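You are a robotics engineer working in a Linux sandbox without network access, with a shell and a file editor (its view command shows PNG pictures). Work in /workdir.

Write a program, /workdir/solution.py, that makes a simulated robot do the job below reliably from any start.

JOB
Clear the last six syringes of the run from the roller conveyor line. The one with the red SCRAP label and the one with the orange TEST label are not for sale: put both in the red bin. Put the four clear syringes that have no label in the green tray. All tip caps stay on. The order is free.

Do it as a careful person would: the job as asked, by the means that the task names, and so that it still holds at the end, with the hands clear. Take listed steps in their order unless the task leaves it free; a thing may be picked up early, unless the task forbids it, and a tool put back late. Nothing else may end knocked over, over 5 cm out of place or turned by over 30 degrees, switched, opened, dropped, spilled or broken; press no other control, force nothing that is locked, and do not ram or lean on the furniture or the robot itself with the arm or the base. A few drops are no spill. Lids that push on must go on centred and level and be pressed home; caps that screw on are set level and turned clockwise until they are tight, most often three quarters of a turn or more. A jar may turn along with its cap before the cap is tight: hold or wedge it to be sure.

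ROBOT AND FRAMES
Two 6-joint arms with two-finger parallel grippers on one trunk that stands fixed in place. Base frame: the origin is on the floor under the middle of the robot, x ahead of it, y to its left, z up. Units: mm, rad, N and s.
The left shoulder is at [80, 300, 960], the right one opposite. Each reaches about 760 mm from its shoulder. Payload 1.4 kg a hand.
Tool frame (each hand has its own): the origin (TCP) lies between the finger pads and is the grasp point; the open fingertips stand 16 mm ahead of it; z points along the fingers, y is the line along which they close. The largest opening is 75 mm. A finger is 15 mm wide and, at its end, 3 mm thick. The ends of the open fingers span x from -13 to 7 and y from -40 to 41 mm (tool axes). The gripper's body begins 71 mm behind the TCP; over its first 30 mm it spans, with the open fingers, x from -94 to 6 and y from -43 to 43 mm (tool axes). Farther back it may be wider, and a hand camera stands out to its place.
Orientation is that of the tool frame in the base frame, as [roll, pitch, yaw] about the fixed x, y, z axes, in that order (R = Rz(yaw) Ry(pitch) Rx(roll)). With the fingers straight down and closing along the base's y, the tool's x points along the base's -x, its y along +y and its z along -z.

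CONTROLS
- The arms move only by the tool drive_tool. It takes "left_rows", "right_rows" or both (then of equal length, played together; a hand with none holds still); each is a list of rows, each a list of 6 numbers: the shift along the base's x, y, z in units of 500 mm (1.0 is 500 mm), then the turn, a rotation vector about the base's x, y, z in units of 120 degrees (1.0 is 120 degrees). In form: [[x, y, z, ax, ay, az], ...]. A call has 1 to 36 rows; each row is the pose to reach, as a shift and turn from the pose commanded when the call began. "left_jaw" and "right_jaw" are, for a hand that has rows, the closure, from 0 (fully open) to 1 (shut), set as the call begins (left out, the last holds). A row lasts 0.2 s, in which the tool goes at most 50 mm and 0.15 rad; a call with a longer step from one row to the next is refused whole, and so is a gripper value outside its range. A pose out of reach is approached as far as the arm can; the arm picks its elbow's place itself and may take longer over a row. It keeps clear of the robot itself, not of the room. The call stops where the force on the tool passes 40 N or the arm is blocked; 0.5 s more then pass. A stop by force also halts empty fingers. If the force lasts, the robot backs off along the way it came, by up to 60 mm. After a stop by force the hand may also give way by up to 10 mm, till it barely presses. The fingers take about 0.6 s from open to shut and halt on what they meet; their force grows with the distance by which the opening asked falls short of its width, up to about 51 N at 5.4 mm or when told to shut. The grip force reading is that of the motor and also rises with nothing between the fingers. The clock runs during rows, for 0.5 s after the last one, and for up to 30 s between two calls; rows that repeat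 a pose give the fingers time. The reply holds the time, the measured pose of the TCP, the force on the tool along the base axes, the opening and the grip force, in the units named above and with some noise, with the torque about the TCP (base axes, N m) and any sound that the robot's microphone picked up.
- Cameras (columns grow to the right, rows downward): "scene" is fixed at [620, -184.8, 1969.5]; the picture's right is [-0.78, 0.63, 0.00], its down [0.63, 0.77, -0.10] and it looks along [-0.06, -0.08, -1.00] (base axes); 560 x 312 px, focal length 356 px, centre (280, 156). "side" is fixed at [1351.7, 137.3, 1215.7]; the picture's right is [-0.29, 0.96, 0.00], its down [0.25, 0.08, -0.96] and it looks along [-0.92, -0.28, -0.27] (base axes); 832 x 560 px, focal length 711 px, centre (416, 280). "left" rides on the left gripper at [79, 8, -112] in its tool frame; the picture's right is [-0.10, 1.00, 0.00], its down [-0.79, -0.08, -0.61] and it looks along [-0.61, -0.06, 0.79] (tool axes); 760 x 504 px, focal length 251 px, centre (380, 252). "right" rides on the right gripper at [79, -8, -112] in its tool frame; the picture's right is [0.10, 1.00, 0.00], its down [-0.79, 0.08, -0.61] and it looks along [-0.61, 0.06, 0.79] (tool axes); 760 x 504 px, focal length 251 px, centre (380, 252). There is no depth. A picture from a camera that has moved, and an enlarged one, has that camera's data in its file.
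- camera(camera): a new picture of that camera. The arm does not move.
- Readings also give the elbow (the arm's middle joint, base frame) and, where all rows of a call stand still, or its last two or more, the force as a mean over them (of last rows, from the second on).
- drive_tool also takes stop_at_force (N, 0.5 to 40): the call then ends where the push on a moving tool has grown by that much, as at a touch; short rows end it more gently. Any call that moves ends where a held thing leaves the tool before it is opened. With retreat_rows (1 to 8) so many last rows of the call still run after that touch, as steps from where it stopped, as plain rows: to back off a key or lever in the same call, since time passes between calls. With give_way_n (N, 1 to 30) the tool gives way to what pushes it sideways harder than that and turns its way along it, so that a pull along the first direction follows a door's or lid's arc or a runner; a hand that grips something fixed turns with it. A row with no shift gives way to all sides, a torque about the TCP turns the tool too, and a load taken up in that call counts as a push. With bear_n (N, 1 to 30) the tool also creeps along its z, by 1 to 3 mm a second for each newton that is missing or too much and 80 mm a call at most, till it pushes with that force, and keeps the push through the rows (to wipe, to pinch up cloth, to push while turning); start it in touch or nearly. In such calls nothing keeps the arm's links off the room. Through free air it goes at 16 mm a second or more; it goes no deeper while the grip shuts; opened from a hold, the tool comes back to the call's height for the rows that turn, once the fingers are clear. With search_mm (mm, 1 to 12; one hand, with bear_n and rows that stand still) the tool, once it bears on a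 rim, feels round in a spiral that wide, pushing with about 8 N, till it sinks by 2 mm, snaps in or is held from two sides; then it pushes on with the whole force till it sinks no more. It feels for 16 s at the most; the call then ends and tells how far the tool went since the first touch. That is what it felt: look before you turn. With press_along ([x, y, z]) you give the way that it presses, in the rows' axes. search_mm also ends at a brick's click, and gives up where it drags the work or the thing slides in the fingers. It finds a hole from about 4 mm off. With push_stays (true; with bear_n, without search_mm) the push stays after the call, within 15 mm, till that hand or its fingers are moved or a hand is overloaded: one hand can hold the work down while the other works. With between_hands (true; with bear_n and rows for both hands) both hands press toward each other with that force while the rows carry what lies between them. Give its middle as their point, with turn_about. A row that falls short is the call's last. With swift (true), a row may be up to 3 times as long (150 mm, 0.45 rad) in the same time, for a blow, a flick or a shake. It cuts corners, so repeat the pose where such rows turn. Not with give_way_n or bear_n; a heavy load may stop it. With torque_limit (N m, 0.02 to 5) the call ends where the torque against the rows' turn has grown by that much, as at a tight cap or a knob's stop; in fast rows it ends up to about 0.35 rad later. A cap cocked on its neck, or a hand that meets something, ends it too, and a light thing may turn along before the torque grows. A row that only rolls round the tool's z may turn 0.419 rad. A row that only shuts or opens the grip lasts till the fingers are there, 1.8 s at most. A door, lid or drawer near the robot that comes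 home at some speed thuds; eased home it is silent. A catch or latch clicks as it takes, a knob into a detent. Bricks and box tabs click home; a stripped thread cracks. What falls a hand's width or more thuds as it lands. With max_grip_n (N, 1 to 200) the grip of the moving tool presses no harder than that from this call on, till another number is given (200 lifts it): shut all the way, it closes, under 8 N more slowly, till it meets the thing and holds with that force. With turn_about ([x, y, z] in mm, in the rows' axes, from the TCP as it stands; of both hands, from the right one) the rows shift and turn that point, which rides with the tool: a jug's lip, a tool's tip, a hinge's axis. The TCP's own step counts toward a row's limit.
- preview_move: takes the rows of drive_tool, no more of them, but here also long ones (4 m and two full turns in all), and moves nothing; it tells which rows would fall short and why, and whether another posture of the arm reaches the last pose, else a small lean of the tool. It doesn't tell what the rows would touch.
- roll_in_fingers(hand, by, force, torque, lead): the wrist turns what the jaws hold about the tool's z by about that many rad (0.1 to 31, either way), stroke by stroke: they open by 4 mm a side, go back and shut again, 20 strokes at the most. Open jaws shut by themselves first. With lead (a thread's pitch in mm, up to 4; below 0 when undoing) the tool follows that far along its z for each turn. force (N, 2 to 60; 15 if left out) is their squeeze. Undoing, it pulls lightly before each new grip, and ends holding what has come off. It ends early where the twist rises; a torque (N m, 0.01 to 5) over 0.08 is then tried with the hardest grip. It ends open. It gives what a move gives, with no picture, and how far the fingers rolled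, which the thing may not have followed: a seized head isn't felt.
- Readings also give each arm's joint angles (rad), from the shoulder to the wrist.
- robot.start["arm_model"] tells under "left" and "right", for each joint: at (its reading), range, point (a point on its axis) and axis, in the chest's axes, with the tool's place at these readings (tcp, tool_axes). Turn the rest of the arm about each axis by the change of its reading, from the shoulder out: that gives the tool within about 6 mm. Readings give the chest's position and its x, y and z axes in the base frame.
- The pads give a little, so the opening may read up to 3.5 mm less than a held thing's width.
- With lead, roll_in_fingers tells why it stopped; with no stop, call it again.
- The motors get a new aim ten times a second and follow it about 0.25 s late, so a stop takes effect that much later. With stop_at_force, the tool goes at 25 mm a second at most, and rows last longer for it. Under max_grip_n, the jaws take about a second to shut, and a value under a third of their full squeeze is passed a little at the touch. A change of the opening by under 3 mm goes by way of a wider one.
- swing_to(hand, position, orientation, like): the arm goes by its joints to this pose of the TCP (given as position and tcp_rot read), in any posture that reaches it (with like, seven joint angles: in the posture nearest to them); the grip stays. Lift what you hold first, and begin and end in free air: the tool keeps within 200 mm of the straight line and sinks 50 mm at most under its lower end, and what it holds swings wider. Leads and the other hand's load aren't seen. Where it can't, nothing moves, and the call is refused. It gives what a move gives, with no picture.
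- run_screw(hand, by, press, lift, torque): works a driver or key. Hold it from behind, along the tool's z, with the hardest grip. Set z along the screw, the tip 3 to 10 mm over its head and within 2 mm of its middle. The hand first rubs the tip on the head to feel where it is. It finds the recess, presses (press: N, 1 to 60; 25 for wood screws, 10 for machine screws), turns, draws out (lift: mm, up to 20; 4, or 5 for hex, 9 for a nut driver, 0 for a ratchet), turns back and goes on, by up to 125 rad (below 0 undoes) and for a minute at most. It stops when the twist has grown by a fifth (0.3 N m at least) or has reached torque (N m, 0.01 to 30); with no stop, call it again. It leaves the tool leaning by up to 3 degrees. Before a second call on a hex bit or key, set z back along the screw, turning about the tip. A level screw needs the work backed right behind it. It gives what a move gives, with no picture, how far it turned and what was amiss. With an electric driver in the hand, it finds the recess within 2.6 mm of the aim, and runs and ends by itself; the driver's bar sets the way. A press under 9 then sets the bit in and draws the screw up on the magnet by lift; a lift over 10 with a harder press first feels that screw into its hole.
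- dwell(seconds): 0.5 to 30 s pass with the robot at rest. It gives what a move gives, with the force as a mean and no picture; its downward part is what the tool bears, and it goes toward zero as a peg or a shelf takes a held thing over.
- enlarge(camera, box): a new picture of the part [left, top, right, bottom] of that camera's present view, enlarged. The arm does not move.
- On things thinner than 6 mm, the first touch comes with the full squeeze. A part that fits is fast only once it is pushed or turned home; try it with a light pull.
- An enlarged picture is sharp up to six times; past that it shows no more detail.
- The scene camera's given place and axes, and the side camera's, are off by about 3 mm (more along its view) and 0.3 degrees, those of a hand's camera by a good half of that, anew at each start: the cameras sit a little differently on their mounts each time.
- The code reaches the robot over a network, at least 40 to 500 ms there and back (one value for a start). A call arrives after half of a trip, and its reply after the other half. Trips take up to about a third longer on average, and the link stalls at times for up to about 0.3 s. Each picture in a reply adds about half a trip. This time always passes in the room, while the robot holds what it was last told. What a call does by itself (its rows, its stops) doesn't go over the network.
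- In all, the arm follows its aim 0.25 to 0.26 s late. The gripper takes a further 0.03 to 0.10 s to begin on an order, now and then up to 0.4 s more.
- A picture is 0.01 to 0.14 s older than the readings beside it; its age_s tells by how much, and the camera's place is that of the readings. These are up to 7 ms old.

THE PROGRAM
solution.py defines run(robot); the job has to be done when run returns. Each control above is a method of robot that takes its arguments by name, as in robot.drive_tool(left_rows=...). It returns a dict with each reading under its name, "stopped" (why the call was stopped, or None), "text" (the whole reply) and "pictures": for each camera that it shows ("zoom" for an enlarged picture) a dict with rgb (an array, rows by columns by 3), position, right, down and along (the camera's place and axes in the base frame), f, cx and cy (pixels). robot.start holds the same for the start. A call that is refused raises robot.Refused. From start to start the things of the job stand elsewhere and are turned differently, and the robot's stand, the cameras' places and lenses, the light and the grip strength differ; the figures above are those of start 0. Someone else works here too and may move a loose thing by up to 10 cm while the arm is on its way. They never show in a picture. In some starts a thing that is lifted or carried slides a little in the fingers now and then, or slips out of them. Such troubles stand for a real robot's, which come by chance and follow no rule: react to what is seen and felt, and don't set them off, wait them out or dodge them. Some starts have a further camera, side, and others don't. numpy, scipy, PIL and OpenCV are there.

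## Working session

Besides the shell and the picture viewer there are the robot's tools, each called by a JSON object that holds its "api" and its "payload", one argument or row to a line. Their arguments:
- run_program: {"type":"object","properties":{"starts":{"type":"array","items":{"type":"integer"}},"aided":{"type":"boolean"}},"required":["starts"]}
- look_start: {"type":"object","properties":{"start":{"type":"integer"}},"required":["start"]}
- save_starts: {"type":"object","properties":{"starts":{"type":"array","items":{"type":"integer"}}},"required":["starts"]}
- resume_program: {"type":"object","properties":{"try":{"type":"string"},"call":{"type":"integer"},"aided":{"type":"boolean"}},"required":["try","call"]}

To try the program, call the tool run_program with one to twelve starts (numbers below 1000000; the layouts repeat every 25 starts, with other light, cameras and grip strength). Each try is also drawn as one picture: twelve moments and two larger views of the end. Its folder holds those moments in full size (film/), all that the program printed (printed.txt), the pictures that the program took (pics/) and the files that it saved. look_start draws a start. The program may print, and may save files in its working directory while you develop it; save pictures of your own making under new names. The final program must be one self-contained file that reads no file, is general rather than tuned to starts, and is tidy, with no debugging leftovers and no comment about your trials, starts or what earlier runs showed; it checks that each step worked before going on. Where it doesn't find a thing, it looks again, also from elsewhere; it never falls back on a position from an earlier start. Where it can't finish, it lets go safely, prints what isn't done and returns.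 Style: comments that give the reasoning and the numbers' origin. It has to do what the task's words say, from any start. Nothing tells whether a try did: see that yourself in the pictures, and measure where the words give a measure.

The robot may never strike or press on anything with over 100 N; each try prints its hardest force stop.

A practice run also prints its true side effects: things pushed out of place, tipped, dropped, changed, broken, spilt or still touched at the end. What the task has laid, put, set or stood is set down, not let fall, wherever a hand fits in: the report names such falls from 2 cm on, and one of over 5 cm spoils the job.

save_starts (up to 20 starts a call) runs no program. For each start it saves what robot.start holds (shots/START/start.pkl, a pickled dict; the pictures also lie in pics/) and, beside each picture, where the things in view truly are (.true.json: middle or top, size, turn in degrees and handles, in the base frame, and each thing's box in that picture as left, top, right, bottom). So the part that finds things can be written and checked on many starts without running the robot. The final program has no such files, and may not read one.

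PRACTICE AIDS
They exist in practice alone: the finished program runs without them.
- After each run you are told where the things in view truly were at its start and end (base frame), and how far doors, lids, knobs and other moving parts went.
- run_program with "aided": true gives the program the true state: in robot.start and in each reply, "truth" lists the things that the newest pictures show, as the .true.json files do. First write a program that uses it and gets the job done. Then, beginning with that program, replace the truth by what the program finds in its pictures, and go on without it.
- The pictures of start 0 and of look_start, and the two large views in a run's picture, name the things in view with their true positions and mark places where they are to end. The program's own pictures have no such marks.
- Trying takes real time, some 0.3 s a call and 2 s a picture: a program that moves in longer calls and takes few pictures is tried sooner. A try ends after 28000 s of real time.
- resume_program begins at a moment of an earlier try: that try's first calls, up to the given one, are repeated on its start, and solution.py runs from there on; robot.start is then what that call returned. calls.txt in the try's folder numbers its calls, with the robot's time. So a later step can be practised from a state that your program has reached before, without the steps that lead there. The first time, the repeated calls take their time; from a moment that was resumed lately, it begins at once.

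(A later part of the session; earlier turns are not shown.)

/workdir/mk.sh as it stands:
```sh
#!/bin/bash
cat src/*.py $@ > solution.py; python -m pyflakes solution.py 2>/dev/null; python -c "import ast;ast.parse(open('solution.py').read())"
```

```bash
cd /workdir; cat src/f_motion.py src/g_plan.py
```

```text
# ---------------------------------------------------------------- moving the arm

# Friction holds each joint this far (rad) behind its command, in the way that it last turned;
# fitted to commanded and read poses.
DEAD_BAND = np.array([2.0, 13.0, 7.0, 5.5, 4.5, 4.0]) / 1000


class Trouble(Exception):
    """Something is not as planned, and the cell has to be looked at again."""


class Arm:
    """The right arm. Its methods take real poses. The readings are off from those by a shift and
    by a twist; the twist comes from sagging joints and so swings round with the first joint."""

    def __init__(self, robot):
        self.robot, self.reach = robot, Reach(robot.start)
        self.shift, self.twist = np.zeros(3), np.eye(3)
        self.note(robot.start)
        self.aim, self.lag = self.reading, np.zeros(6)
        view = View(robot.start["pictures"]["right"])
        self.camera = np.linalg.inv(self.reading) @ view.camera
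        self.mount = self.find_mount(view)

    def find_mount(self, view):
        """How far the hand's camera sits from its given place, from where it shows the fingers."""
        def fingers(move):
            edges = outlines(view, [(hand_solids(move @ self.reading, self.width), LIGHT, -5.0)], 4)
            return edges.only(place_in(move @ self.reading, edges.points)[:, 2] > -50)

        fit = fit_edges(view, fingers, twists(2 * np.eye(3)), self.reading[:3, 3])
        return shifted(np.eye(4), -fit.move[:3, 3] @ self.reading[:3, :3] * (fit.support > 0.4))

    def note(self, reply):
        self.reading = pose(Rotation.from_euler("xyz", reply["right_tcp_rot"]).as_matrix(), reply["right_position"])
        self.width = reply["right_width"]

    def twist_at(self, T):
        swing = about(2, self.reach.bearing(T[..., :3, 3]))
        return swing @ self.twist @ np.swapaxes(swing, -1, -2)

    @property
    def pose(self):
        return pose(self.twist_at(self.reading) @ self.reading[:3, :3], self.reading[:3, 3] + self.shift)

    def is_at(self, T):
        """Take T, as found in a picture, for the tool's real pose."""
        swing = about(2, self.reach.bearing(self.reading[:3, 3]))
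        self.twist = swing.T @ T[:3, :3] @ self.reading[:3, :3].T @ swing
        self.shift = T[:3, 3] - self.reading[:3, 3]

    def as_read(self, T):
        return pose(np.swapaxes(self.twist_at(T), -1, -2) @ T[..., :3, :3], T[..., :3, 3] - self.shift)

    def look(self):
        """A new picture from the hand's camera; its given place is also the newest reading."""
        view = View(self.robot.camera(camera="right")["pictures"]["right"])
        self.reading = view.camera @ np.linalg.inv(self.camera)
        self.place(view)
        return view

    def place(self, view):
        view.camera = self.pose @ self.mount @ self.camera

    def play(self, aims, step=25.0, wait=0, **options):
        """Command these poses in turn, then stay for `wait` rows. A row takes at most `step` mm and
        0.1 rad. Near full stretch a small move whips the elbow round and the hand swings far off
        its readings, so rows are shortened there, as the inverse root of the stretch left."""
        path = [self.aim]
        for aim in self.reach.leaned(np.array(aims), 2.5):
            start = path[-1]
            shift, spin = aim[:3, 3] - start[:3, 3], turn_of(aim[:3, :3] @ start[:3, :3].T)
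            parts = np.linspace(0, 1, int(max(4 * np.linalg.norm(shift), 1000 * np.linalg.norm(spin))) + 2)[1:, None]
            path += list(pose(turn(parts * spin) @ start[:3, :3], start[:3, 3] + parts * shift))
        path = np.array(path)
        effort = np.max([np.linalg.norm(np.diff(path[:, :3, 3], axis=0), axis=1) / step,
                         np.linalg.norm(np.diff(path[:, :3, :3], axis=0), axis=(1, 2)) / np.sqrt(2) / 0.1,
                         50 * abs(np.diff(np.maximum(self.reach.joints(path)[1], 3) ** -0.5))], 0).cumsum()
        marks = np.linspace(0, effort[-1], int(effort[-1]) + 2)[1:-1]
        path = path[[*np.searchsorted(effort, marks) + 1] + [-1] * (1 + wait)]
        for part in np.array_split(path, len(path) // 36 + 1):
            rows = np.c_[(part[:, :3, 3] - self.aim[:3, 3]) / 500,
                         turn_of(part[:, :3, :3] @ self.aim[:3, :3].T) / (120 * DEG)]
            reply = self.robot.drive_tool(right_rows=rows.tolist(), **options)
            self.note(reply)
            for change in np.diff(self.reach.joints(np.array([self.aim, *part]))[0], axis=0):
                self.lag = np.clip(self.lag + change, -DEAD_BAND, DEAD_BAND)
            # A call that ends early or falls short leaves the command where the tool has got to.
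            fell_short = "out of reach" in reply["text"]
            self.aim = self.reading if reply["stopped"] or fell_short else part[-1]
            if reply["stopped"]:
                raise Trouble(f"a move was stopped ({reply['stopped']})")
            if np.linalg.norm(self.aim[:3, 3] - part[-1, :3, 3]) > 25:
                raise Trouble("a move fell short")

    def grip(self, opening):
        self.play([self.aim], wait=4, right_jaw=float(np.clip(1 - opening / 75, 0, 1)), max_grip_n=GRIP_FORCE)

    def creep(self, T, step=10.0):
        """A short way to a pose, to within about 2 mm. The command keeps its present lead over the
        tool, which bears the arm's weight, and crosses the dead band of each joint that turns back."""
        goal, now, aim = self.reach.joints(np.array([*self.reach.leaned(self.as_read(T[None]), 4), self.reading, self.aim]))[0]
        lag = np.clip(self.lag + 4 * (goal - now), -DEAD_BAND, DEAD_BAND)
        command = self.reach.tool(aim + goal - now + lag - self.lag) @ np.linalg.inv(self.reach.tool(aim)) @ self.aim
        if T[2, 3] < self.pose[2, 3] - 2:
            # Near full stretch the shoulder turns up as the tool sinks; that must not lift the tool.
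            command[2, 3] = min(command[2, 3], self.aim[2, 3])
        self.play([command], step, wait=1)

    def lower(self, T):
        """Down to a pose; tells whether it got there. The joints are soft, so a collision shows
        as a lag long before the force reading tells; short steps keep it to a few newtons."""
        top = self.pose[2, 3] - T[2, 3]
        for height in np.linspace(top, 0, int(abs(top) / 13) + 2)[1:]:
            # A joint that merely sticks comes along at the second attempt.
            for _ in range(2):
                self.creep(shifted(T, height * UP))
                note("down", (self.pose[:3, 3] - T[:3, 3] - height * UP).round(1))
                if self.pose[2, 3] < T[2, 3] + height + 6:
                    break
            else:
                return False
        return True

    def rise(self, height):
        """Straight up from where the tool is, leaning no more than its reach demands."""
        self.play(self.reach.leaned(shifted(self.reading, np.outer(np.linspace(0, height, 6)[2:], UP)), 6), step=12.0)

    def angles(self, T):
        """The tool's heading (from the bearing of the arm's foot), pitch and roll: see tool_turn."""
        heading, roll, pitch = Rotation.from_matrix(T[:3, :3] @ about(0, np.pi)).as_euler("ZXY")
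        return np.array([wrap(heading - self.reach.bearing(T[:3, 3])), -pitch, roll])

    def travel(self, goal, blocks, load=np.zeros((0, 3)), **options):
        """To a pose by way of free air, as low as the blocks allow for the hand and for its load
        (points in the tool frame). The tool leans outward where it could not reach otherwise."""
        start, a, b = self.pose, self.angles(self.pose), self.angles(goal)
        n = int(max(np.linalg.norm(goal[:3, 3] - start[:3, 3]) / 20, np.abs(b - a).max() / 0.08)) + 2
        places, (heading, pitch, roll) = np.linspace(start[:3, 3], goal[:3, 3], n), np.linspace(a, b, n).T
        # The way bends round the arm's foot; nearer to it, the elbow would swing into the trunk.
        outward = (places - self.reach.foot) * [1, 1, 0]
        radius = np.linalg.norm(outward, axis=1, keepdims=True)
        places += unit(outward) * np.maximum(min(radius[[0, -1]].min(), 260) - radius, 0)
        path = pose(tool_turn(heading + self.reach.bearing(places), pitch, roll), places)
        points = np.concatenate([hand_points(self.width), load])
        for _ in range(2):
            read = self.reach.leaned(self.as_read(path), SLACK)
            leaned = pose(self.twist_at(path) @ read[:, :3, :3], path[:, :3, 3])
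            lift = np.maximum(lift_needed(carry(leaned, points), TRAVEL_GAP, blocks), 0)
            # Rise early and sink late, at no more than 15 mm a row.
            apart = abs(np.subtract.outer(np.arange(n), np.arange(n)))
            path[:, 2, 3] += (lift - 15 * np.maximum(apart - 1, 0)).max(1)
        self.play(self.reach.leaned(self.as_read(path), SLACK), **options)


# ---------------------------------------------------------------- choosing grasps and releases

@dataclass(frozen=True)
class Pinch:
    places: tuple       # where along the syringe, from its middle
    thickness: float    # of what is pinched there
    opening: float      # on the way down
    depth: float        # of the fingertips below the barrel's axis
    press: float        # how far beyond that they are commanded
    roll: float         # the most degrees by which the hand may lean sideways to gain reach


BARREL_PLACES = (-30, -15, 0, 12, 22)
# In a valley the fingertips can get no lower than the crowns of the two rollers, so they are set
# down on these. With more roll, the lower one would stop short of the barrel's widest part.
IN_VALLEY = Pinch(BARREL_PLACES, 2 * BARREL_R, 34.0, 1.5, 7.0, 7.5)
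# Elsewhere they stop half way to the ground; in the tray they must fit between the ribs.
LOOSE = Pinch((-48, *BARREL_PLACES), 2 * BARREL_R, 32.0, 4.0, 4.0, 22.5)
IN_TRAY = Pinch((-48, *BARREL_PLACES), 2 * BARREL_R, 25.0, 4.0, 3.0, 15.0)
# The cap juts out over the rail, so a leaning hand can get round it. It then bears only the
# syringe's own weight, on a short way to a valley where the barrel can be reached.
BY_CAP = Pinch((52, 58), 7.5, 18.0, 3.0, 6.0, 30.0)
LET_GO_OPENING = 25.0   # 3.5 mm a side off the barrel
LONGEST_FALL = 45.0     # mm; the job allows 50
HOVER = 45.0            # mm over a grasp, from where the hand's camera checks it
LOAD = np.concatenate([revolved(np.eye(4), [(x, r)])[::3] for x, r in
                       [(-75, 12), (-67, FLANGE_R)] + [(x, BARREL_R) for x in (-50, -30, -10, 10, 30)]
                       + [(x, 4) for x in (45, 60, 75)]])


def spots_in(cell, box, foot):
    """Poses in which a syringe may be laid into a box, and what each costs. The side away from
    the arm's foot is filled first, so that the leaning hand need not reach over the others."""
    T = cell.boxes[box]
    if box is TRAY:
        # The outer lanes are aimed at 2 mm inward, to give the flange as much room as the barrel.
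        x, y, heading = grid([0], [-1.5 * LANE + 2, -0.5 * LANE, 0.5 * LANE, 1.5 * LANE - 2], [0, np.pi])
    else:
        x, y, heading, flip = grid([-5, 0, 5], np.arange(-37.5, 38, 7.5), np.arange(-30, 31, 6) * DEG, [0, np.pi])
        heading = heading + flip
    spots = level(x, y, WALL + LYING, heading)
    room = np.array(box.size[:2]) / 2 - WALL - abs(carry(spots, LOAD)[..., :2]).max(1)
    fits = room.min(1) > (8 if box is BIN else 0)
    spots, room = T @ spots[fits], room[fits]
    cost = 30 * cell.crowd(spots, 0.6 * LANE) - 0.03 * np.linalg.norm(spots[:, :3, 3] - foot, axis=1)
    if box is BIN:
        cost += 0.7 * np.maximum(14 - room, 0).sum(1) + 10 * abs(np.sin(heading_of(spots) - heading_of(T)))
    return spots, cost - cost.min()


def free_valleys(cell, foot):
    """Poses in which a syringe may be laid back on the rollers, and what each costs: best are
    those a little over half the arm's reach away, where any grasp can be made."""
    valley, backward = grid(np.arange(-12, 12) + 0.5, [0, 1])
    # Laid backward, it rests its flange on the rail.
    spots = cell.line @ level(0, valley * PITCH, VALLEY_Z - ROLLER_Z + 6 * backward, np.pi * backward)
    far = abs(np.linalg.norm(spots[:, :3, 3] - foot, axis=1) - 500)
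    return spots, 200 * cell.crowd(spots, 1.5 * PITCH) + 25 * backward + 0.1 * far


def pinches(facing, along, pitch, depth):
    """Tool poses in the frame of a syringe, with the fingertips' lowest corner `depth` mm below
    its axis and `along` mm from its middle."""
    R = tool_turn(facing, pitch, 0)
    corner = TIP + np.multiply.outer(-np.sign(pitch), [FINGER_FRONT[-1], 0, 0])
    return pose(R, np.stack(np.broadcast_arrays(along, 0, -depth), -1) - np.einsum("nij,nj->ni", R, corner))


def rolled(syringes, holds, rolls):
    """Tool poses for every syringe pose, hold and roll about the syringe's axis, in that order."""
    return syringes[:, None, None] @ pose(about(0, rolls), np.zeros(3)) @ holds[:, None]


def reach_cost(arm, tools, rise):
    """Small for poses that are well within reach, also `rise` mm higher; infinite out of reach."""
    slack = np.minimum(*(arm.reach.slack(arm.as_read(shifted(tools, up * UP))) for up in (0, rise)))
    return np.where(slack > 4, 0.5 * np.maximum(SLACK + 6 - slack, 0) + 40 / np.maximum(slack, 4), np.inf)


def clearance(tools, opening, blocks, at_tips):
    """How far tool poses must rise for the hand to be clear, by `at_tips` mm at the fingertips.
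    The tool's turn is known to a few degrees, so the margin grows with the distance from them."""
    points = hand_points(opening)
    margin = at_tips + 0.06 * np.linalg.norm(points - TIP, axis=1)
    return np.concatenate([lift_needed(carry(part, points), margin, blocks)
                           for part in np.array_split(tools, len(tools) // 2000 + 1)])


def releases(arm, cell, place, holds, near=None):
    """For each hold, the best way to lay its syringe down at a place: cost, tool pose and spot.
    The cost is mostly the height in mm from which the syringe has to be let go; if the hand is
    already there, the way from its pose `near` counts too."""
    spots, spot_cost = free_valleys(cell, arm.reach.foot) if place is LINE else spots_in(cell, place, arm.reach.foot)
    rolls = np.arange(-48, 49, 6) * DEG
    tools = rolled(spots, holds, rolls)
    cost = reach_cost(arm, tools, place.size[2] + TRAVEL_GAP) + spot_cost[:, None, None] + 6 * rolls ** 2
    if near is not None:
        cost += 0.05 * np.linalg.norm(tools[..., :2, 3] - near[:2, 3], axis=-1)
        cost += 4 * np.linalg.norm(tools[..., :3, :3] - near[:3, :3], axis=(-2, -1))
    blocks = cell.blocks()
    lift = np.zeros(cost.shape) + (2.0 if place is LINE else lift_needed(carry(spots, LOAD), 2.0, blocks)[:, None, None])
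    # Only the promising poses are worth the test of the whole hand. The fingertips must stay over
    # the tray's ribs: opened within a lane, they would wedge there and lift the tray.
    fair = cost + lift < (cost + lift).min((0, 2), keepdims=True) + 45
    lift[fair] = np.maximum(lift[fair], clearance(tools[fair], LET_GO_OPENING, blocks, 3.5))
    cost = np.where(fair & (lift < LONGEST_FALL), cost + lift + 2 * np.maximum(lift - 14, 0), np.inf)
    if place is TRAY:
        # The hand's camera has to see the tray past the bin, which may stand right beside it.
        eyes = shifted(tools[fair] @ arm.camera, np.outer(lift[fair], UP))[:, :3, 3]
        sight_lines = np.linspace(eyes, (eyes + cell.boxes[TRAY][:3, 3]) / 2, 6, axis=1)
        cost[fair] += 0.5 * np.maximum(lift_needed(sight_lines, 15.0, [box_block(cell.boxes[BIN], BIN_SIZE)]), 0)
    choices = []
    for hold in range(len(holds)):
        spot, roll = np.unravel_index(cost[:, hold].argmin(), cost[:, hold].shape)
        choices.append((cost[spot, hold, roll], shifted(tools[spot, hold, roll], lift[spot, hold, roll] * UP), spots[spot]))
    return choices


def choose_grasp(arm, cell, syringe, pinch):
    """The tool pose for picking a syringe up, in its frame, or None. The pitch stays in the hold
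    and decides how the hand can lean in the box, so grasp and release are chosen together.
    Beyond 45 degrees of pitch the hand's camera would come down to the conveyor's cover."""
    facing, along, pitch = grid([0, np.pi], pinch.places, np.arange(-45, 21, 7.5) * DEG)
    holds, rolls = pinches(facing, along, pitch, pinch.depth), np.arange(-pinch.roll, pinch.roll + 1, 2.5) * DEG
    tools = rolled(syringe.pose[None], holds, rolls)[0]
    cost = reach_cost(arm, tools, 20) + 2.5 * abs(rolls) / DEG
    cost += (0.004 * (along + 10) ** 2 + 16 * (pitch + 15 * DEG) ** 2)[:, None]
    able = np.isfinite(cost)
    # The conveyor may be touched, but the boxes would be pushed away.
    margin = -0.5 if cell.over_line(syringe.pose[:3, 3]) else 2.5
    hindered = np.maximum(clearance(tools[able], pinch.opening, cell.blocks(syringe), margin), 0)
    cost[able] += np.where(hindered < 12, 10 * hindered, np.inf)
    best = np.argsort(cost.min(1))[:20]
    best = best[np.isfinite(cost.min(1)[best])]
    if not len(best):
        return None
    choices = releases(arm, cell, LINE if pinch is BY_CAP else syringe.box, holds[best])
    hold = best[np.argmin(cost.min(1)[best] + [min(choice[0], 500) for choice in choices])]
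    note("chose", round(along[hold]), round(pitch[hold] / DEG), "yaw", 0, "roll", round(rolls[cost[hold].argmin()] / DEG), "cost %.0f" % cost[hold].min())
    return np.linalg.inv(syringe.pose) @ tools[hold, cost[hold].argmin()]
```

```bash
cd /workdir; cat src/h_job.py
```

```text
# ---------------------------------------------------------------- the job

# Places from the arm's foot at which the folded arm hides nothing of the work from above.
PARKS = ([150, 190], [220, 20])


class Job:
    def __init__(self, robot):
        self.robot, self.arm, self.cell = robot, Arm(robot), Cell()
        self.held = None        # the syringe in the fingers; its pose is where it was picked up
        self.hold = None        # the tool's pose in the frame of that syringe
        self.pinch = IN_VALLEY  # how it is held
        self.errors = {}        # the hand's error as last measured at the conveyor and at each box
        self.before = None      # the first view of the whole cell from above
        self.misses = []        # the places at which a syringe was reached for in vain, and how
        self.troubles = 0       # how many steps in a row have gone wrong

    # ---- looking at the whole cell

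    def folded(self, offset, z, pitch):
        place = np.append(self.arm.reach.foot[:2] + offset, z)
        return pose(tool_turn(self.arm.reach.bearing(place), pitch, 0), place)

    def scene_view(self):
        x, y = grid(*(np.arange(low, high, 40) for low, high in AREA.T))
        points = np.c_[x, y, np.full(len(x), LINE_TOP)]
        points = points[np.linalg.norm(points - self.arm.reach.foot, axis=1) < FARTHEST + HALF_LENGTH]
        if self.cell.complete:
            points = points[self.cell.within_bounds(points)]
        view = sharpened(self.robot, self.robot.camera(camera="scene")["pictures"]["scene"], points)
        view.hidden = covered(view, self.arm.reach.solids(self.arm.pose))
        return view

    def overviews(self, known):
        """Views of the cell, each from elsewhere, with the earlier view to compare it with."""
        arm = self.arm
        if self.held:
            # A syringe waits low over the rollers, in case it slips.
            self.carry_to(shifted(self.release_at(LINE), HOVER * UP), known)
            yield self.scene_view(), None
            return
        for offset in PARKS:
            arm.travel(self.folded(offset, 1020, -20 * DEG), known.blocks())
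            yield self.scene_view(), self.before
        for bearing in np.array([25, -15, -55]) * DEG:
            arm.travel(self.folded(330 * np.array([np.cos(bearing), np.sin(bearing)]), 1080, -10 * DEG), [], right_jaw=0.0)
            view = arm.look()
            if self.cell.complete:
                self.locate_hand(view, LINE, 7, 3, spread=12)
            view.hidden = covered(view, arm.reach.solids(arm.pose)[:3] + hand_solids(arm.pose, arm.width))
            yield view, None

    def survey(self):
        """Find the boxes and the syringes anew, and look from elsewhere while any is missing."""
        known, foot = self.cell, self.arm.reach.foot
        cell = Cell(known.line, known.blocked)
        if self.held:
            # The hand will hide part of the conveyor, so what lay there is taken to lie there still.
            cell.syringes = [s for s in known.syringes if known.over_line(s.pose[:3, 3])]
        for view, before in self.overviews(known):
            for box in (TRAY, BIN):
                T = None if box in cell.boxes else find_box(view, box)
                if T is not None:
                    cell.boxes[box] = T
            if cell.line is None and TRAY in cell.boxes:
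                cell.line = find_line(view, (cell.boxes[TRAY][:3, 3] + foot) / 2)
            if not cell.complete:
                continue
            self.cell = cell
            for syringe in find_syringes(view, cell, before, foot):
                is_hidden = self.held and cell.over_line(syringe.pose[:3, 3])
                if len(cell.syringes) < COUNT and not is_hidden and not any(map(syringe.coincides, cell.syringes)):
                    cell.syringes.append(syringe)
            if self.before is None and view.eye[2] > 1500:
                view.hidden |= covered(view, [box_solid(T, box) for box, T in cell.boxes.items()]
                                       + [solid for s in cell.syringes for solid in syringe_solids(s.pose)])
                self.before = view
            note("survey", len(cell.syringes), [(*T[:2, 3].round().tolist(), round(heading_of(T) / DEG)) for T in cell.boxes.values()])
            if len(cell.syringes) == COUNT:
                break
        if not cell.complete:
            raise Trouble("the conveyor, the tray or the bin was not found")

    # ---- looking with the hand's camera

    def load(self):
        return carry(np.linalg.inv(self.hold), LOAD) if self.held else np.zeros((0, 3))

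    def visible_in(self, view, with_load=True):
        """A filter that drops the edges which the hand or its load may cover."""
        solids = hand_solids(self.arm.pose, self.arm.width)
        if with_load and self.held:
            solids += syringe_solids(self.arm.pose @ np.linalg.inv(self.hold))
        return uncovered(view, solids)

    def landmark_edges(self, view, landmark, move, spread):
        """The edges of a box, or of the rollers by the hand and of the syringes between them."""
        cell, tool = self.cell, self.arm.pose[:3, 3]
        if landmark is BIN:
            return box_edges(view, move @ cell.boxes[BIN], BIN)
        if landmark is TRAY:
            # Its ribs may be hidden by its syringes, and any part of it by the bin.
            inside = [solid for s in cell.syringes if cell.box_round(s.pose[:3, 3]) is TRAY
                      for solid in syringe_solids(move @ s.pose)]
            edges = uncovered(view, inside)(box_edges(view, move @ cell.boxes[TRAY], TRAY))
            return edges and beside_bin(edges, view.eye, move @ cell.boxes[BIN])
        middle = round(place_in(cell.line, tool)[1] / PITCH)
        near = [s for s in cell.syringes if cell.in_valley(s.pose)
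                and abs(place_in(cell.line, s.pose[:3, 3])[1] / PITCH - middle) < spread + 1]
        edges = outlines(view, rollers(move @ cell.line, middle - spread, middle + spread)
                         + [(syringe_solids(move @ s.pose), LIGHT, 4.0) for s in near])
        return edges and Cell(move @ cell.line).above_covers(edges, view.eye)

    def locate_hand(self, view, landmark, mm, degrees, spread=4):
        """Correct the hand's pose by a thing whose place is known; tells whether it was found."""
        visible = self.visible_in(view)
        # The rollers all look alike, so a wider search could only mistake one for its neighbour.
        fit = fit_edges(view, lambda move: visible(self.landmark_edges(view, landmark, move, spread)),
                        twists(mm * np.eye(3), degrees * DEG * np.eye(3)), self.arm.pose[:3, 3],
                        restarts=0 if landmark is LINE else 16)
        if fit.support < 0.55 or (landmark is not LINE and (fit.weakest < 0.15 or fit.doubt > 4.5)):
            return False
        self.arm.is_at(np.linalg.inv(fit.move) @ self.arm.pose)
        self.arm.place(view)
        return True

    def sight(self, landmark, rough=False, needed=True):
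        """Find the hand by the conveyor or a box. After a long move it may be off by some 7 mm
        and 3 degrees, after a short one by a third of that."""
        view = self.arm.look()
        if self.locate_hand(view, landmark, *((7, 3) if rough else (2.5, 1))):
            self.errors[landmark] = self.arm.shift, self.arm.twist
        elif needed:
            raise Trouble(f"the {landmark.name} does not look as expected")
        return view

    def expect_error_of(self, landmark):
        self.arm.shift, self.arm.twist = self.errors.get(landmark, (self.arm.shift, self.arm.twist))

    def sight_syringe(self, view, syringe, rough=False):
        """Correct a syringe's pose; from above, it may even have been seen the wrong way round."""
        cell, visible = self.cell, self.visible_in(view)
        if rough:
            support, T = cell.search_syringe(view, syringe.pose, syringe.pose[:3, 3] + 1e4 * UP, [0, -12, 12], visible)
        else:
            fit = cell.fit_syringe(view, syringe.pose, 3, visible)
            support, T = fit.support, fit.move @ syringe.pose
        # Glare may bleach the ground along one whole side of it.
        if support < (0.55 if rough else 0.4):
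            raise Trouble("a syringe is not where it was")
        syringe.pose = T

    def sight_load(self, view):
        """Measure how the syringe sits in the fingers; it can slide and swivel between the pads."""
        self.check_grip()
        tool, visible = self.arm.pose, self.visible_in(view, with_load=False)
        believed, pinched = tool @ np.linalg.inv(self.hold), carry(tool, TIP[None])[0]
        along, across, upward = believed[:3, 0], tool[:3, 1], believed[:3, 2]
        # Fingertips that stood on the rollers hold the barrel at a well-known depth.
        depth = 0.7 if self.pinch is IN_VALLEY else 2.0
        freedom = twists([2 * along, depth * upward, 0.2 * across], [1.5 * DEG * across, DEG * upward])

        def fit_from(slide, swivel, yaw):
            R = turn((swivel * across + yaw * upward) * DEG)
            T = pose(R, pinched - R @ pinched) @ shifted(believed, slide * along)
            fit = fit_edges(view, lambda move: visible(outlines(view, [(syringe_solids(move @ T), ANY, 3.5)], 3)),
                            freedom, pinched)
            return fit.support, fit.move @ T, np.hypot(slide, swivel)

        support, T, _ = fit_from(0, 0, 0)
        first = support
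        if support < 0.75:
            # Seen almost end on, many poses look alike; a big change needs better evidence.
            starts = grid(np.arange(-18, 19, 9), np.arange(-18, 19, 6), [-4, 0, 4])
            found = max(map(fit_from, *starts), key=lambda found: found[0] - 0.003 * found[2])
            if found[0] > 0.84:
                support, T, _ = found
        note('load', '%.2f %.2f' % (first, support), place_in(believed, T[:3, 3]).round(1), (turn_of(believed[:3, :3].T @ T[:3, :3]) / DEG).round(1))
        if support < 0.6:
            raise Trouble("the syringe sits askew in the fingers")
        self.hold = np.linalg.inv(T) @ tool

    # ---- moving a syringe

    def is_gripping(self):
        """The pads give a little, so the opening reads up to 3.5 mm less than what they hold."""
        return -4 < self.arm.width - self.pinch.thickness < 1.5

    def check_grip(self):
        if not self.is_gripping():
            raise Trouble("the syringe is not between the fingers")

    def pick(self, syringe, pinch):
        arm, cell = self.arm, self.cell
        landmark, in_valley = cell.landmark_by(syringe), cell.in_valley(syringe.pose)

        def over(height):
            return shifted(syringe.pose @ grasp, height * UP)

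        for _ in range(3):
            grasp, planned = choose_grasp(arm, cell, syringe, pinch), syringe.pose
            if grasp is None:
                raise Trouble("the fingers cannot get at a syringe")
            arm.travel(over(HOVER), cell.blocks(), right_jaw=1 - pinch.opening / 75)
            self.sight_syringe(self.sight(landmark, rough=True, needed=in_valley), syringe, rough=True)
            if planned[:3, 0] @ syringe.pose[:3, 0] > 0.95 and arm.reach.slack(arm.as_read(over(10))) > 3:
                break
        else:
            raise Trouble("it is unclear how a syringe lies")
        note("grasp", (arm.angles(over(0)) / DEG).round(), grasp[0, 3].round(), arm.reach.slack(arm.as_read(over(0))).round())
        if cell.is_done(syringe):
            raise Trouble("a syringe is in its place after all")
        if in_valley:
            arm.play([arm.as_read(over(28))])
        elif not arm.lower(over(28)):
            raise Trouble("something is in the way of the hand")
        # The fingertips pass the syringe with 3 to 8 mm to spare, so they must be within 3 mm.
        for height in (20, 16, 13):
            arm.creep(over(height))
            self.sight_syringe(self.sight(landmark, needed=in_valley), syringe)
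            if abs(place_in(over(height), arm.pose[:3, 3])[1]) < 3:
                break
        arm.creep(over(9))
        # Press once, unless the hand has sunk that far by itself, and again if it hangs high.
        for enough in (2 - pinch.press, 3):
            if arm.pose[2, 3] > over(enough)[2, 3]:
                arm.creep(over(-pinch.press), step=4.0)
        note("pressed", (arm.pose[:3, 3] - over(0)[:3, 3]).round(1))
        self.pinch = pinch
        arm.grip(0)
        note("shut", arm.width, (arm.pose[:3, 3] - over(0)[:3, 3]).round(1))
        self.check_grip()
        # The pads centre the syringe between them, but touch too little of it to turn it.
        local = np.linalg.inv(arm.pose) @ syringe.pose
        pinched = local[:3, 3] + local[:3, 0] * place_in(local, TIP)[0]
        self.held, self.hold = syringe, np.linalg.inv(shifted(local, [0, -pinched[1], 0]))
        cell.syringes.remove(syringe)
        arm.rise(HOVER)
        self.check_grip()
        # Shut on the cap, the fingers hide the whole syringe from the hand's camera.
        if pinch is not BY_CAP:
            self.sight_load(arm.look())

    def carry_to(self, goal, cell):
        """Carry the syringe along the conveyor and over the table, not across the gap to the floor.
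        The hand stays higher than the bin near the boxes, since these may have been moved."""
        arm = self.arm
        blocks = cell.blocks() + [block(T, 0, 0, 200, 200, TABLE_Z + box.size[2]) for box, T in cell.boxes.items()]
        ends = [place for place in (arm.pose[:3, 3], goal[:3, 3]) if cell.over_line(place)]
        if len(ends) == 1:
            across, _, height = place_in(cell.line, ends[0])
            corner = carry(cell.line, np.array([[across, place_in(cell.line, cell.boxes[TRAY][:3, 3])[1], height]]))[0]
            way = polyline([ends[0], corner], 10)
            way = way[np.linalg.norm((way - arm.reach.foot)[:, :2], axis=1) < 580]
            if len(way) > 3:
                on_line = arm.pose if cell.over_line(arm.pose[:3, 3]) else goal
                arm.travel(pose(on_line[:3, :3], way[-1]), cell.blocks(), self.load())
        arm.travel(goal, blocks, self.load())
        self.check_grip()

    def set_down(self, release):
        """Lower the syringe, let go and draw the hand out."""
        arm = self.arm
        top = arm.pose[2, 3] - release[2, 3]
        if not arm.lower(release):
            self.cell.blocked.append((release @ np.linalg.inv(self.hold))[:3, 3])
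            raise Trouble("something is in the way of the syringe")
        self.check_grip()
        arm.grip(LET_GO_OPENING)
        note("opened", arm.width)
        if arm.width < LET_GO_OPENING - 1.2:
            # Something holds the fingers from outside, and would be lifted along.
            arm.grip(arm.width - 3.2)
        self.held = None
        arm.rise(top + 20)

    def release_at(self, place, near=None):
        arm = self.arm
        (cost, release, spot), = releases(arm, self.cell, place, self.hold[None], near)
        note("release", round(min(cost, 999)), ((release @ np.linalg.inv(self.hold))[:3, 3] - spot[:3, 3]).round(1), (arm.angles(release) / DEG).round(), arm.reach.slack(arm.as_read(release)).round())
        if not np.isfinite(cost):
            raise Trouble(f"the {place.name} is out of reach")
        return release

    def put(self):
        arm, cell, box = self.arm, self.cell, self.held.box
        self.expect_error_of(box)
        release = self.release_at(box)
        self.carry_to(release, cell)
        try:
            view = self.sight(box, rough=True)
        except Trouble:
            # From higher up, more of the box is in view.
            arm.rise(HOVER)
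            view = self.sight(box, rough=True)
        self.sight_load(view)
        release = self.release_at(box, release)
        for _ in range(3):
            # Half way through the gap over the rim, the joints already bear as they will at the end.
            arm.travel(shifted(release, 20 * UP), cell.blocks(), self.load())
            arm.creep(pose(release[:3, :3], np.append(release[:2, 3], arm.pose[2, 3] - TRAVEL_GAP / 2)))
            # If this closer look keeps failing, the one from above has to do.
            self.sight_load(self.sight(box, needed=self.troubles < 2))
            release = self.release_at(box, release)
            if np.linalg.norm(release[:2, 3] - arm.pose[:2, 3]) < 6:
                break
        self.set_down(release)

    def lay_back(self):
        """Lay the syringe on the rollers, to take hold of it anew."""
        self.expect_error_of(LINE)
        release = self.release_at(LINE)
        self.carry_to(shifted(release, HOVER * UP), self.cell)
        self.sight(LINE, rough=True, needed=False)
        self.set_down(release)

    def let_go(self):
        """The last resort: lower the syringe onto whatever lies below, feeling for it, and open."""
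        for _ in range(15):
            height = self.arm.pose[2, 3]
            self.arm.creep(shifted(self.arm.pose, -10 * UP))
            if self.arm.pose[2, 3] > height - 3:
                break
        self.held = None
        self.back_off()

    def back_off(self):
        """After a trouble: keep a syringe that is still held well, let go of anything else, and rise."""
        if not (self.held and self.is_gripping()):
            self.held = None
            self.arm.grip(max(self.arm.width + 8, LET_GO_OPENING))
        self.arm.rise(np.clip(TABLE_Z + BIN_SIZE[2] + HOVER - self.arm.pose[2, 3], 10, None))

    # ---- the whole

    def next_pick(self):
        """The misplaced syringe to take next and its pinch, or None. Loose ones go first, from the
        top, unless they keep making trouble; then those by the tray, so that none is carried over
        another. What was missed twice waits; so does a fetch by the cap, which needs free valleys."""
        cell, options = self.cell, []
        for syringe in (s for s in cell.syringes if not cell.is_done(s)):
            place = syringe.pose[:3, 3]
            if cell.in_valley(syringe.pose):
                ways, rank = (IN_VALLEY, BY_CAP), cell.beyond(TRAY, place)
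            else:
                ways = (IN_TRAY,) if cell.box_round(place) is TRAY else (LOOSE, BY_CAP)
                rank = (0 if self.troubles < 2 else 5000) - place[2]
            for pinch in ways:
                missed = sum(np.linalg.norm(place - old) < 15 and how is pinch for old, how in self.misses)
                if missed < 4:
                    options.append(((missed // 2, pinch is BY_CAP, rank), syringe, pinch))
        for _, syringe, pinch in sorted(options, key=lambda option: option[0]):
            self.expect_error_of(cell.landmark_by(syringe))
            if choose_grasp(self.arm, cell, syringe, pinch) is not None:
                return syringe, pinch
        return None

    def step(self):
        """Look at the cell and move one syringe; tells whether there was any to move. After three
        troubles in a row, a syringe that is still held is laid down, to be taken anew."""
        self.survey()
        if self.held and self.troubles >= 3:
            self.lay_back()
            return True
        if not self.held:
            chosen = self.next_pick()
            if chosen is None:
                return False
            note("---", chosen[0].pose[:3, 3].round(), chosen[0].labelled, chosen[1].thickness)
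            syringe, pinch = chosen
            self.misses.append((syringe.pose[:3, 3], pinch))    # until it is in the fingers
            self.pick(syringe, pinch)
            self.misses.pop()
        if self.pinch is BY_CAP:
            self.lay_back()
        else:
            self.put()
        return True

    def attempt(self, action):
        """The action's result, or None after a trouble, from which the hand has then backed off."""
        try:
            return action()
        except (Trouble, self.robot.Refused) as trouble:
            print(f"Backing off, since {trouble}.")
            note("TROUBLE", trouble)
        with suppress(Trouble, self.robot.Refused):
            self.back_off()
        return None

    def work(self):
        for _ in range(6 * COUNT):
            moved = self.attempt(self.step)
            if moved is False:
                return
            self.troubles = 0 if moved else self.troubles + 1
            if self.troubles >= 10:
                break
        if self.held:
            self.attempt(self.lay_back)
        if self.held:
            self.attempt(self.let_go)
        self.attempt(self.survey)

    def report(self):
        for box, wanted in ((TRAY, 4), (BIN, 2)):
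            there = sum(s.box is box and self.cell.is_done(s) for s in self.cell.syringes)
            print(f"{'Done' if there == wanted else 'NOT DONE'}: {there} of {wanted} syringes seen in the {box.name}.")


def run(robot):
    job = Job(robot)
    job.work()
    job.report()
```

```bash
cd /workdir; ./mk.sh dev.py; cp -r src old/v21; cat nn.sh; cat ed.py; cat x_drop.py
```

```text
#!/bin/bash
# nn.sh run start...: compact notes
r=$(printf %03d $1); shift
for s in "$@"; do echo "== $s"; grep -e chose -e shut -e TROUBLE -e '---' -e opened -e CALL -e 'survey [0-5]' runs/${r}_start$s/notes.txt | cut -c1-75 | sed 's/^ *[0-9.]* \(chose\|shut\|opened\)/\1/; s/yaw 0 //' | awk '{printf "%s | ", $0} /TROUBLE|opened/ {print ""}' | sed 's/  */ /g'; done
def sub(p,*pairs):
    p='/workdir/src/'+[f for f in __import__('os').listdir('/workdir/src') if f.startswith(p)][0]; s=open(p).read()
    for a,b in pairs:
        assert s.count(a)==1,(p,a,s.count(a)); s=s.replace(a,b)
    open(p,'w').write(s)

# ---- development only: open the fingers at a random moment of a carry
_play=Arm.play; _carry=Job.carry_to; DROP=dict(on=False,n=0); RND=np.random.default_rng()
def carry_to(s,goal,cell):
    DROP['on']=DROP['n']<2 and RND.random()<0.45
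    try: _carry(s,goal,cell)
    finally: DROP['on']=False
def play(s,aims,step=25.0,wait=0,**o):
    if DROP['on'] and len(aims)>4 and (RND.random()<0.35 or not JOB[0].cell.over_line(aims[-1][:3,3]) or not JOB[0].cell.over_line(aims[0][:3,3])):
        k=int(RND.integers(1,len(aims)-1)); DROP['on']=False; DROP['n']+=1
        _play(s,aims[:k],step); note('CALL drop',s.pose[:3,3].round())
        _play(s,aims[k:k+4],step,right_jaw=0.6); _play(s,[s.aim],wait=3,right_jaw=1.0); raise Trouble('dev drop')
    _play(s,aims,step,wait,**o)
Arm.play=play; Job.carry_to=carry_to
```

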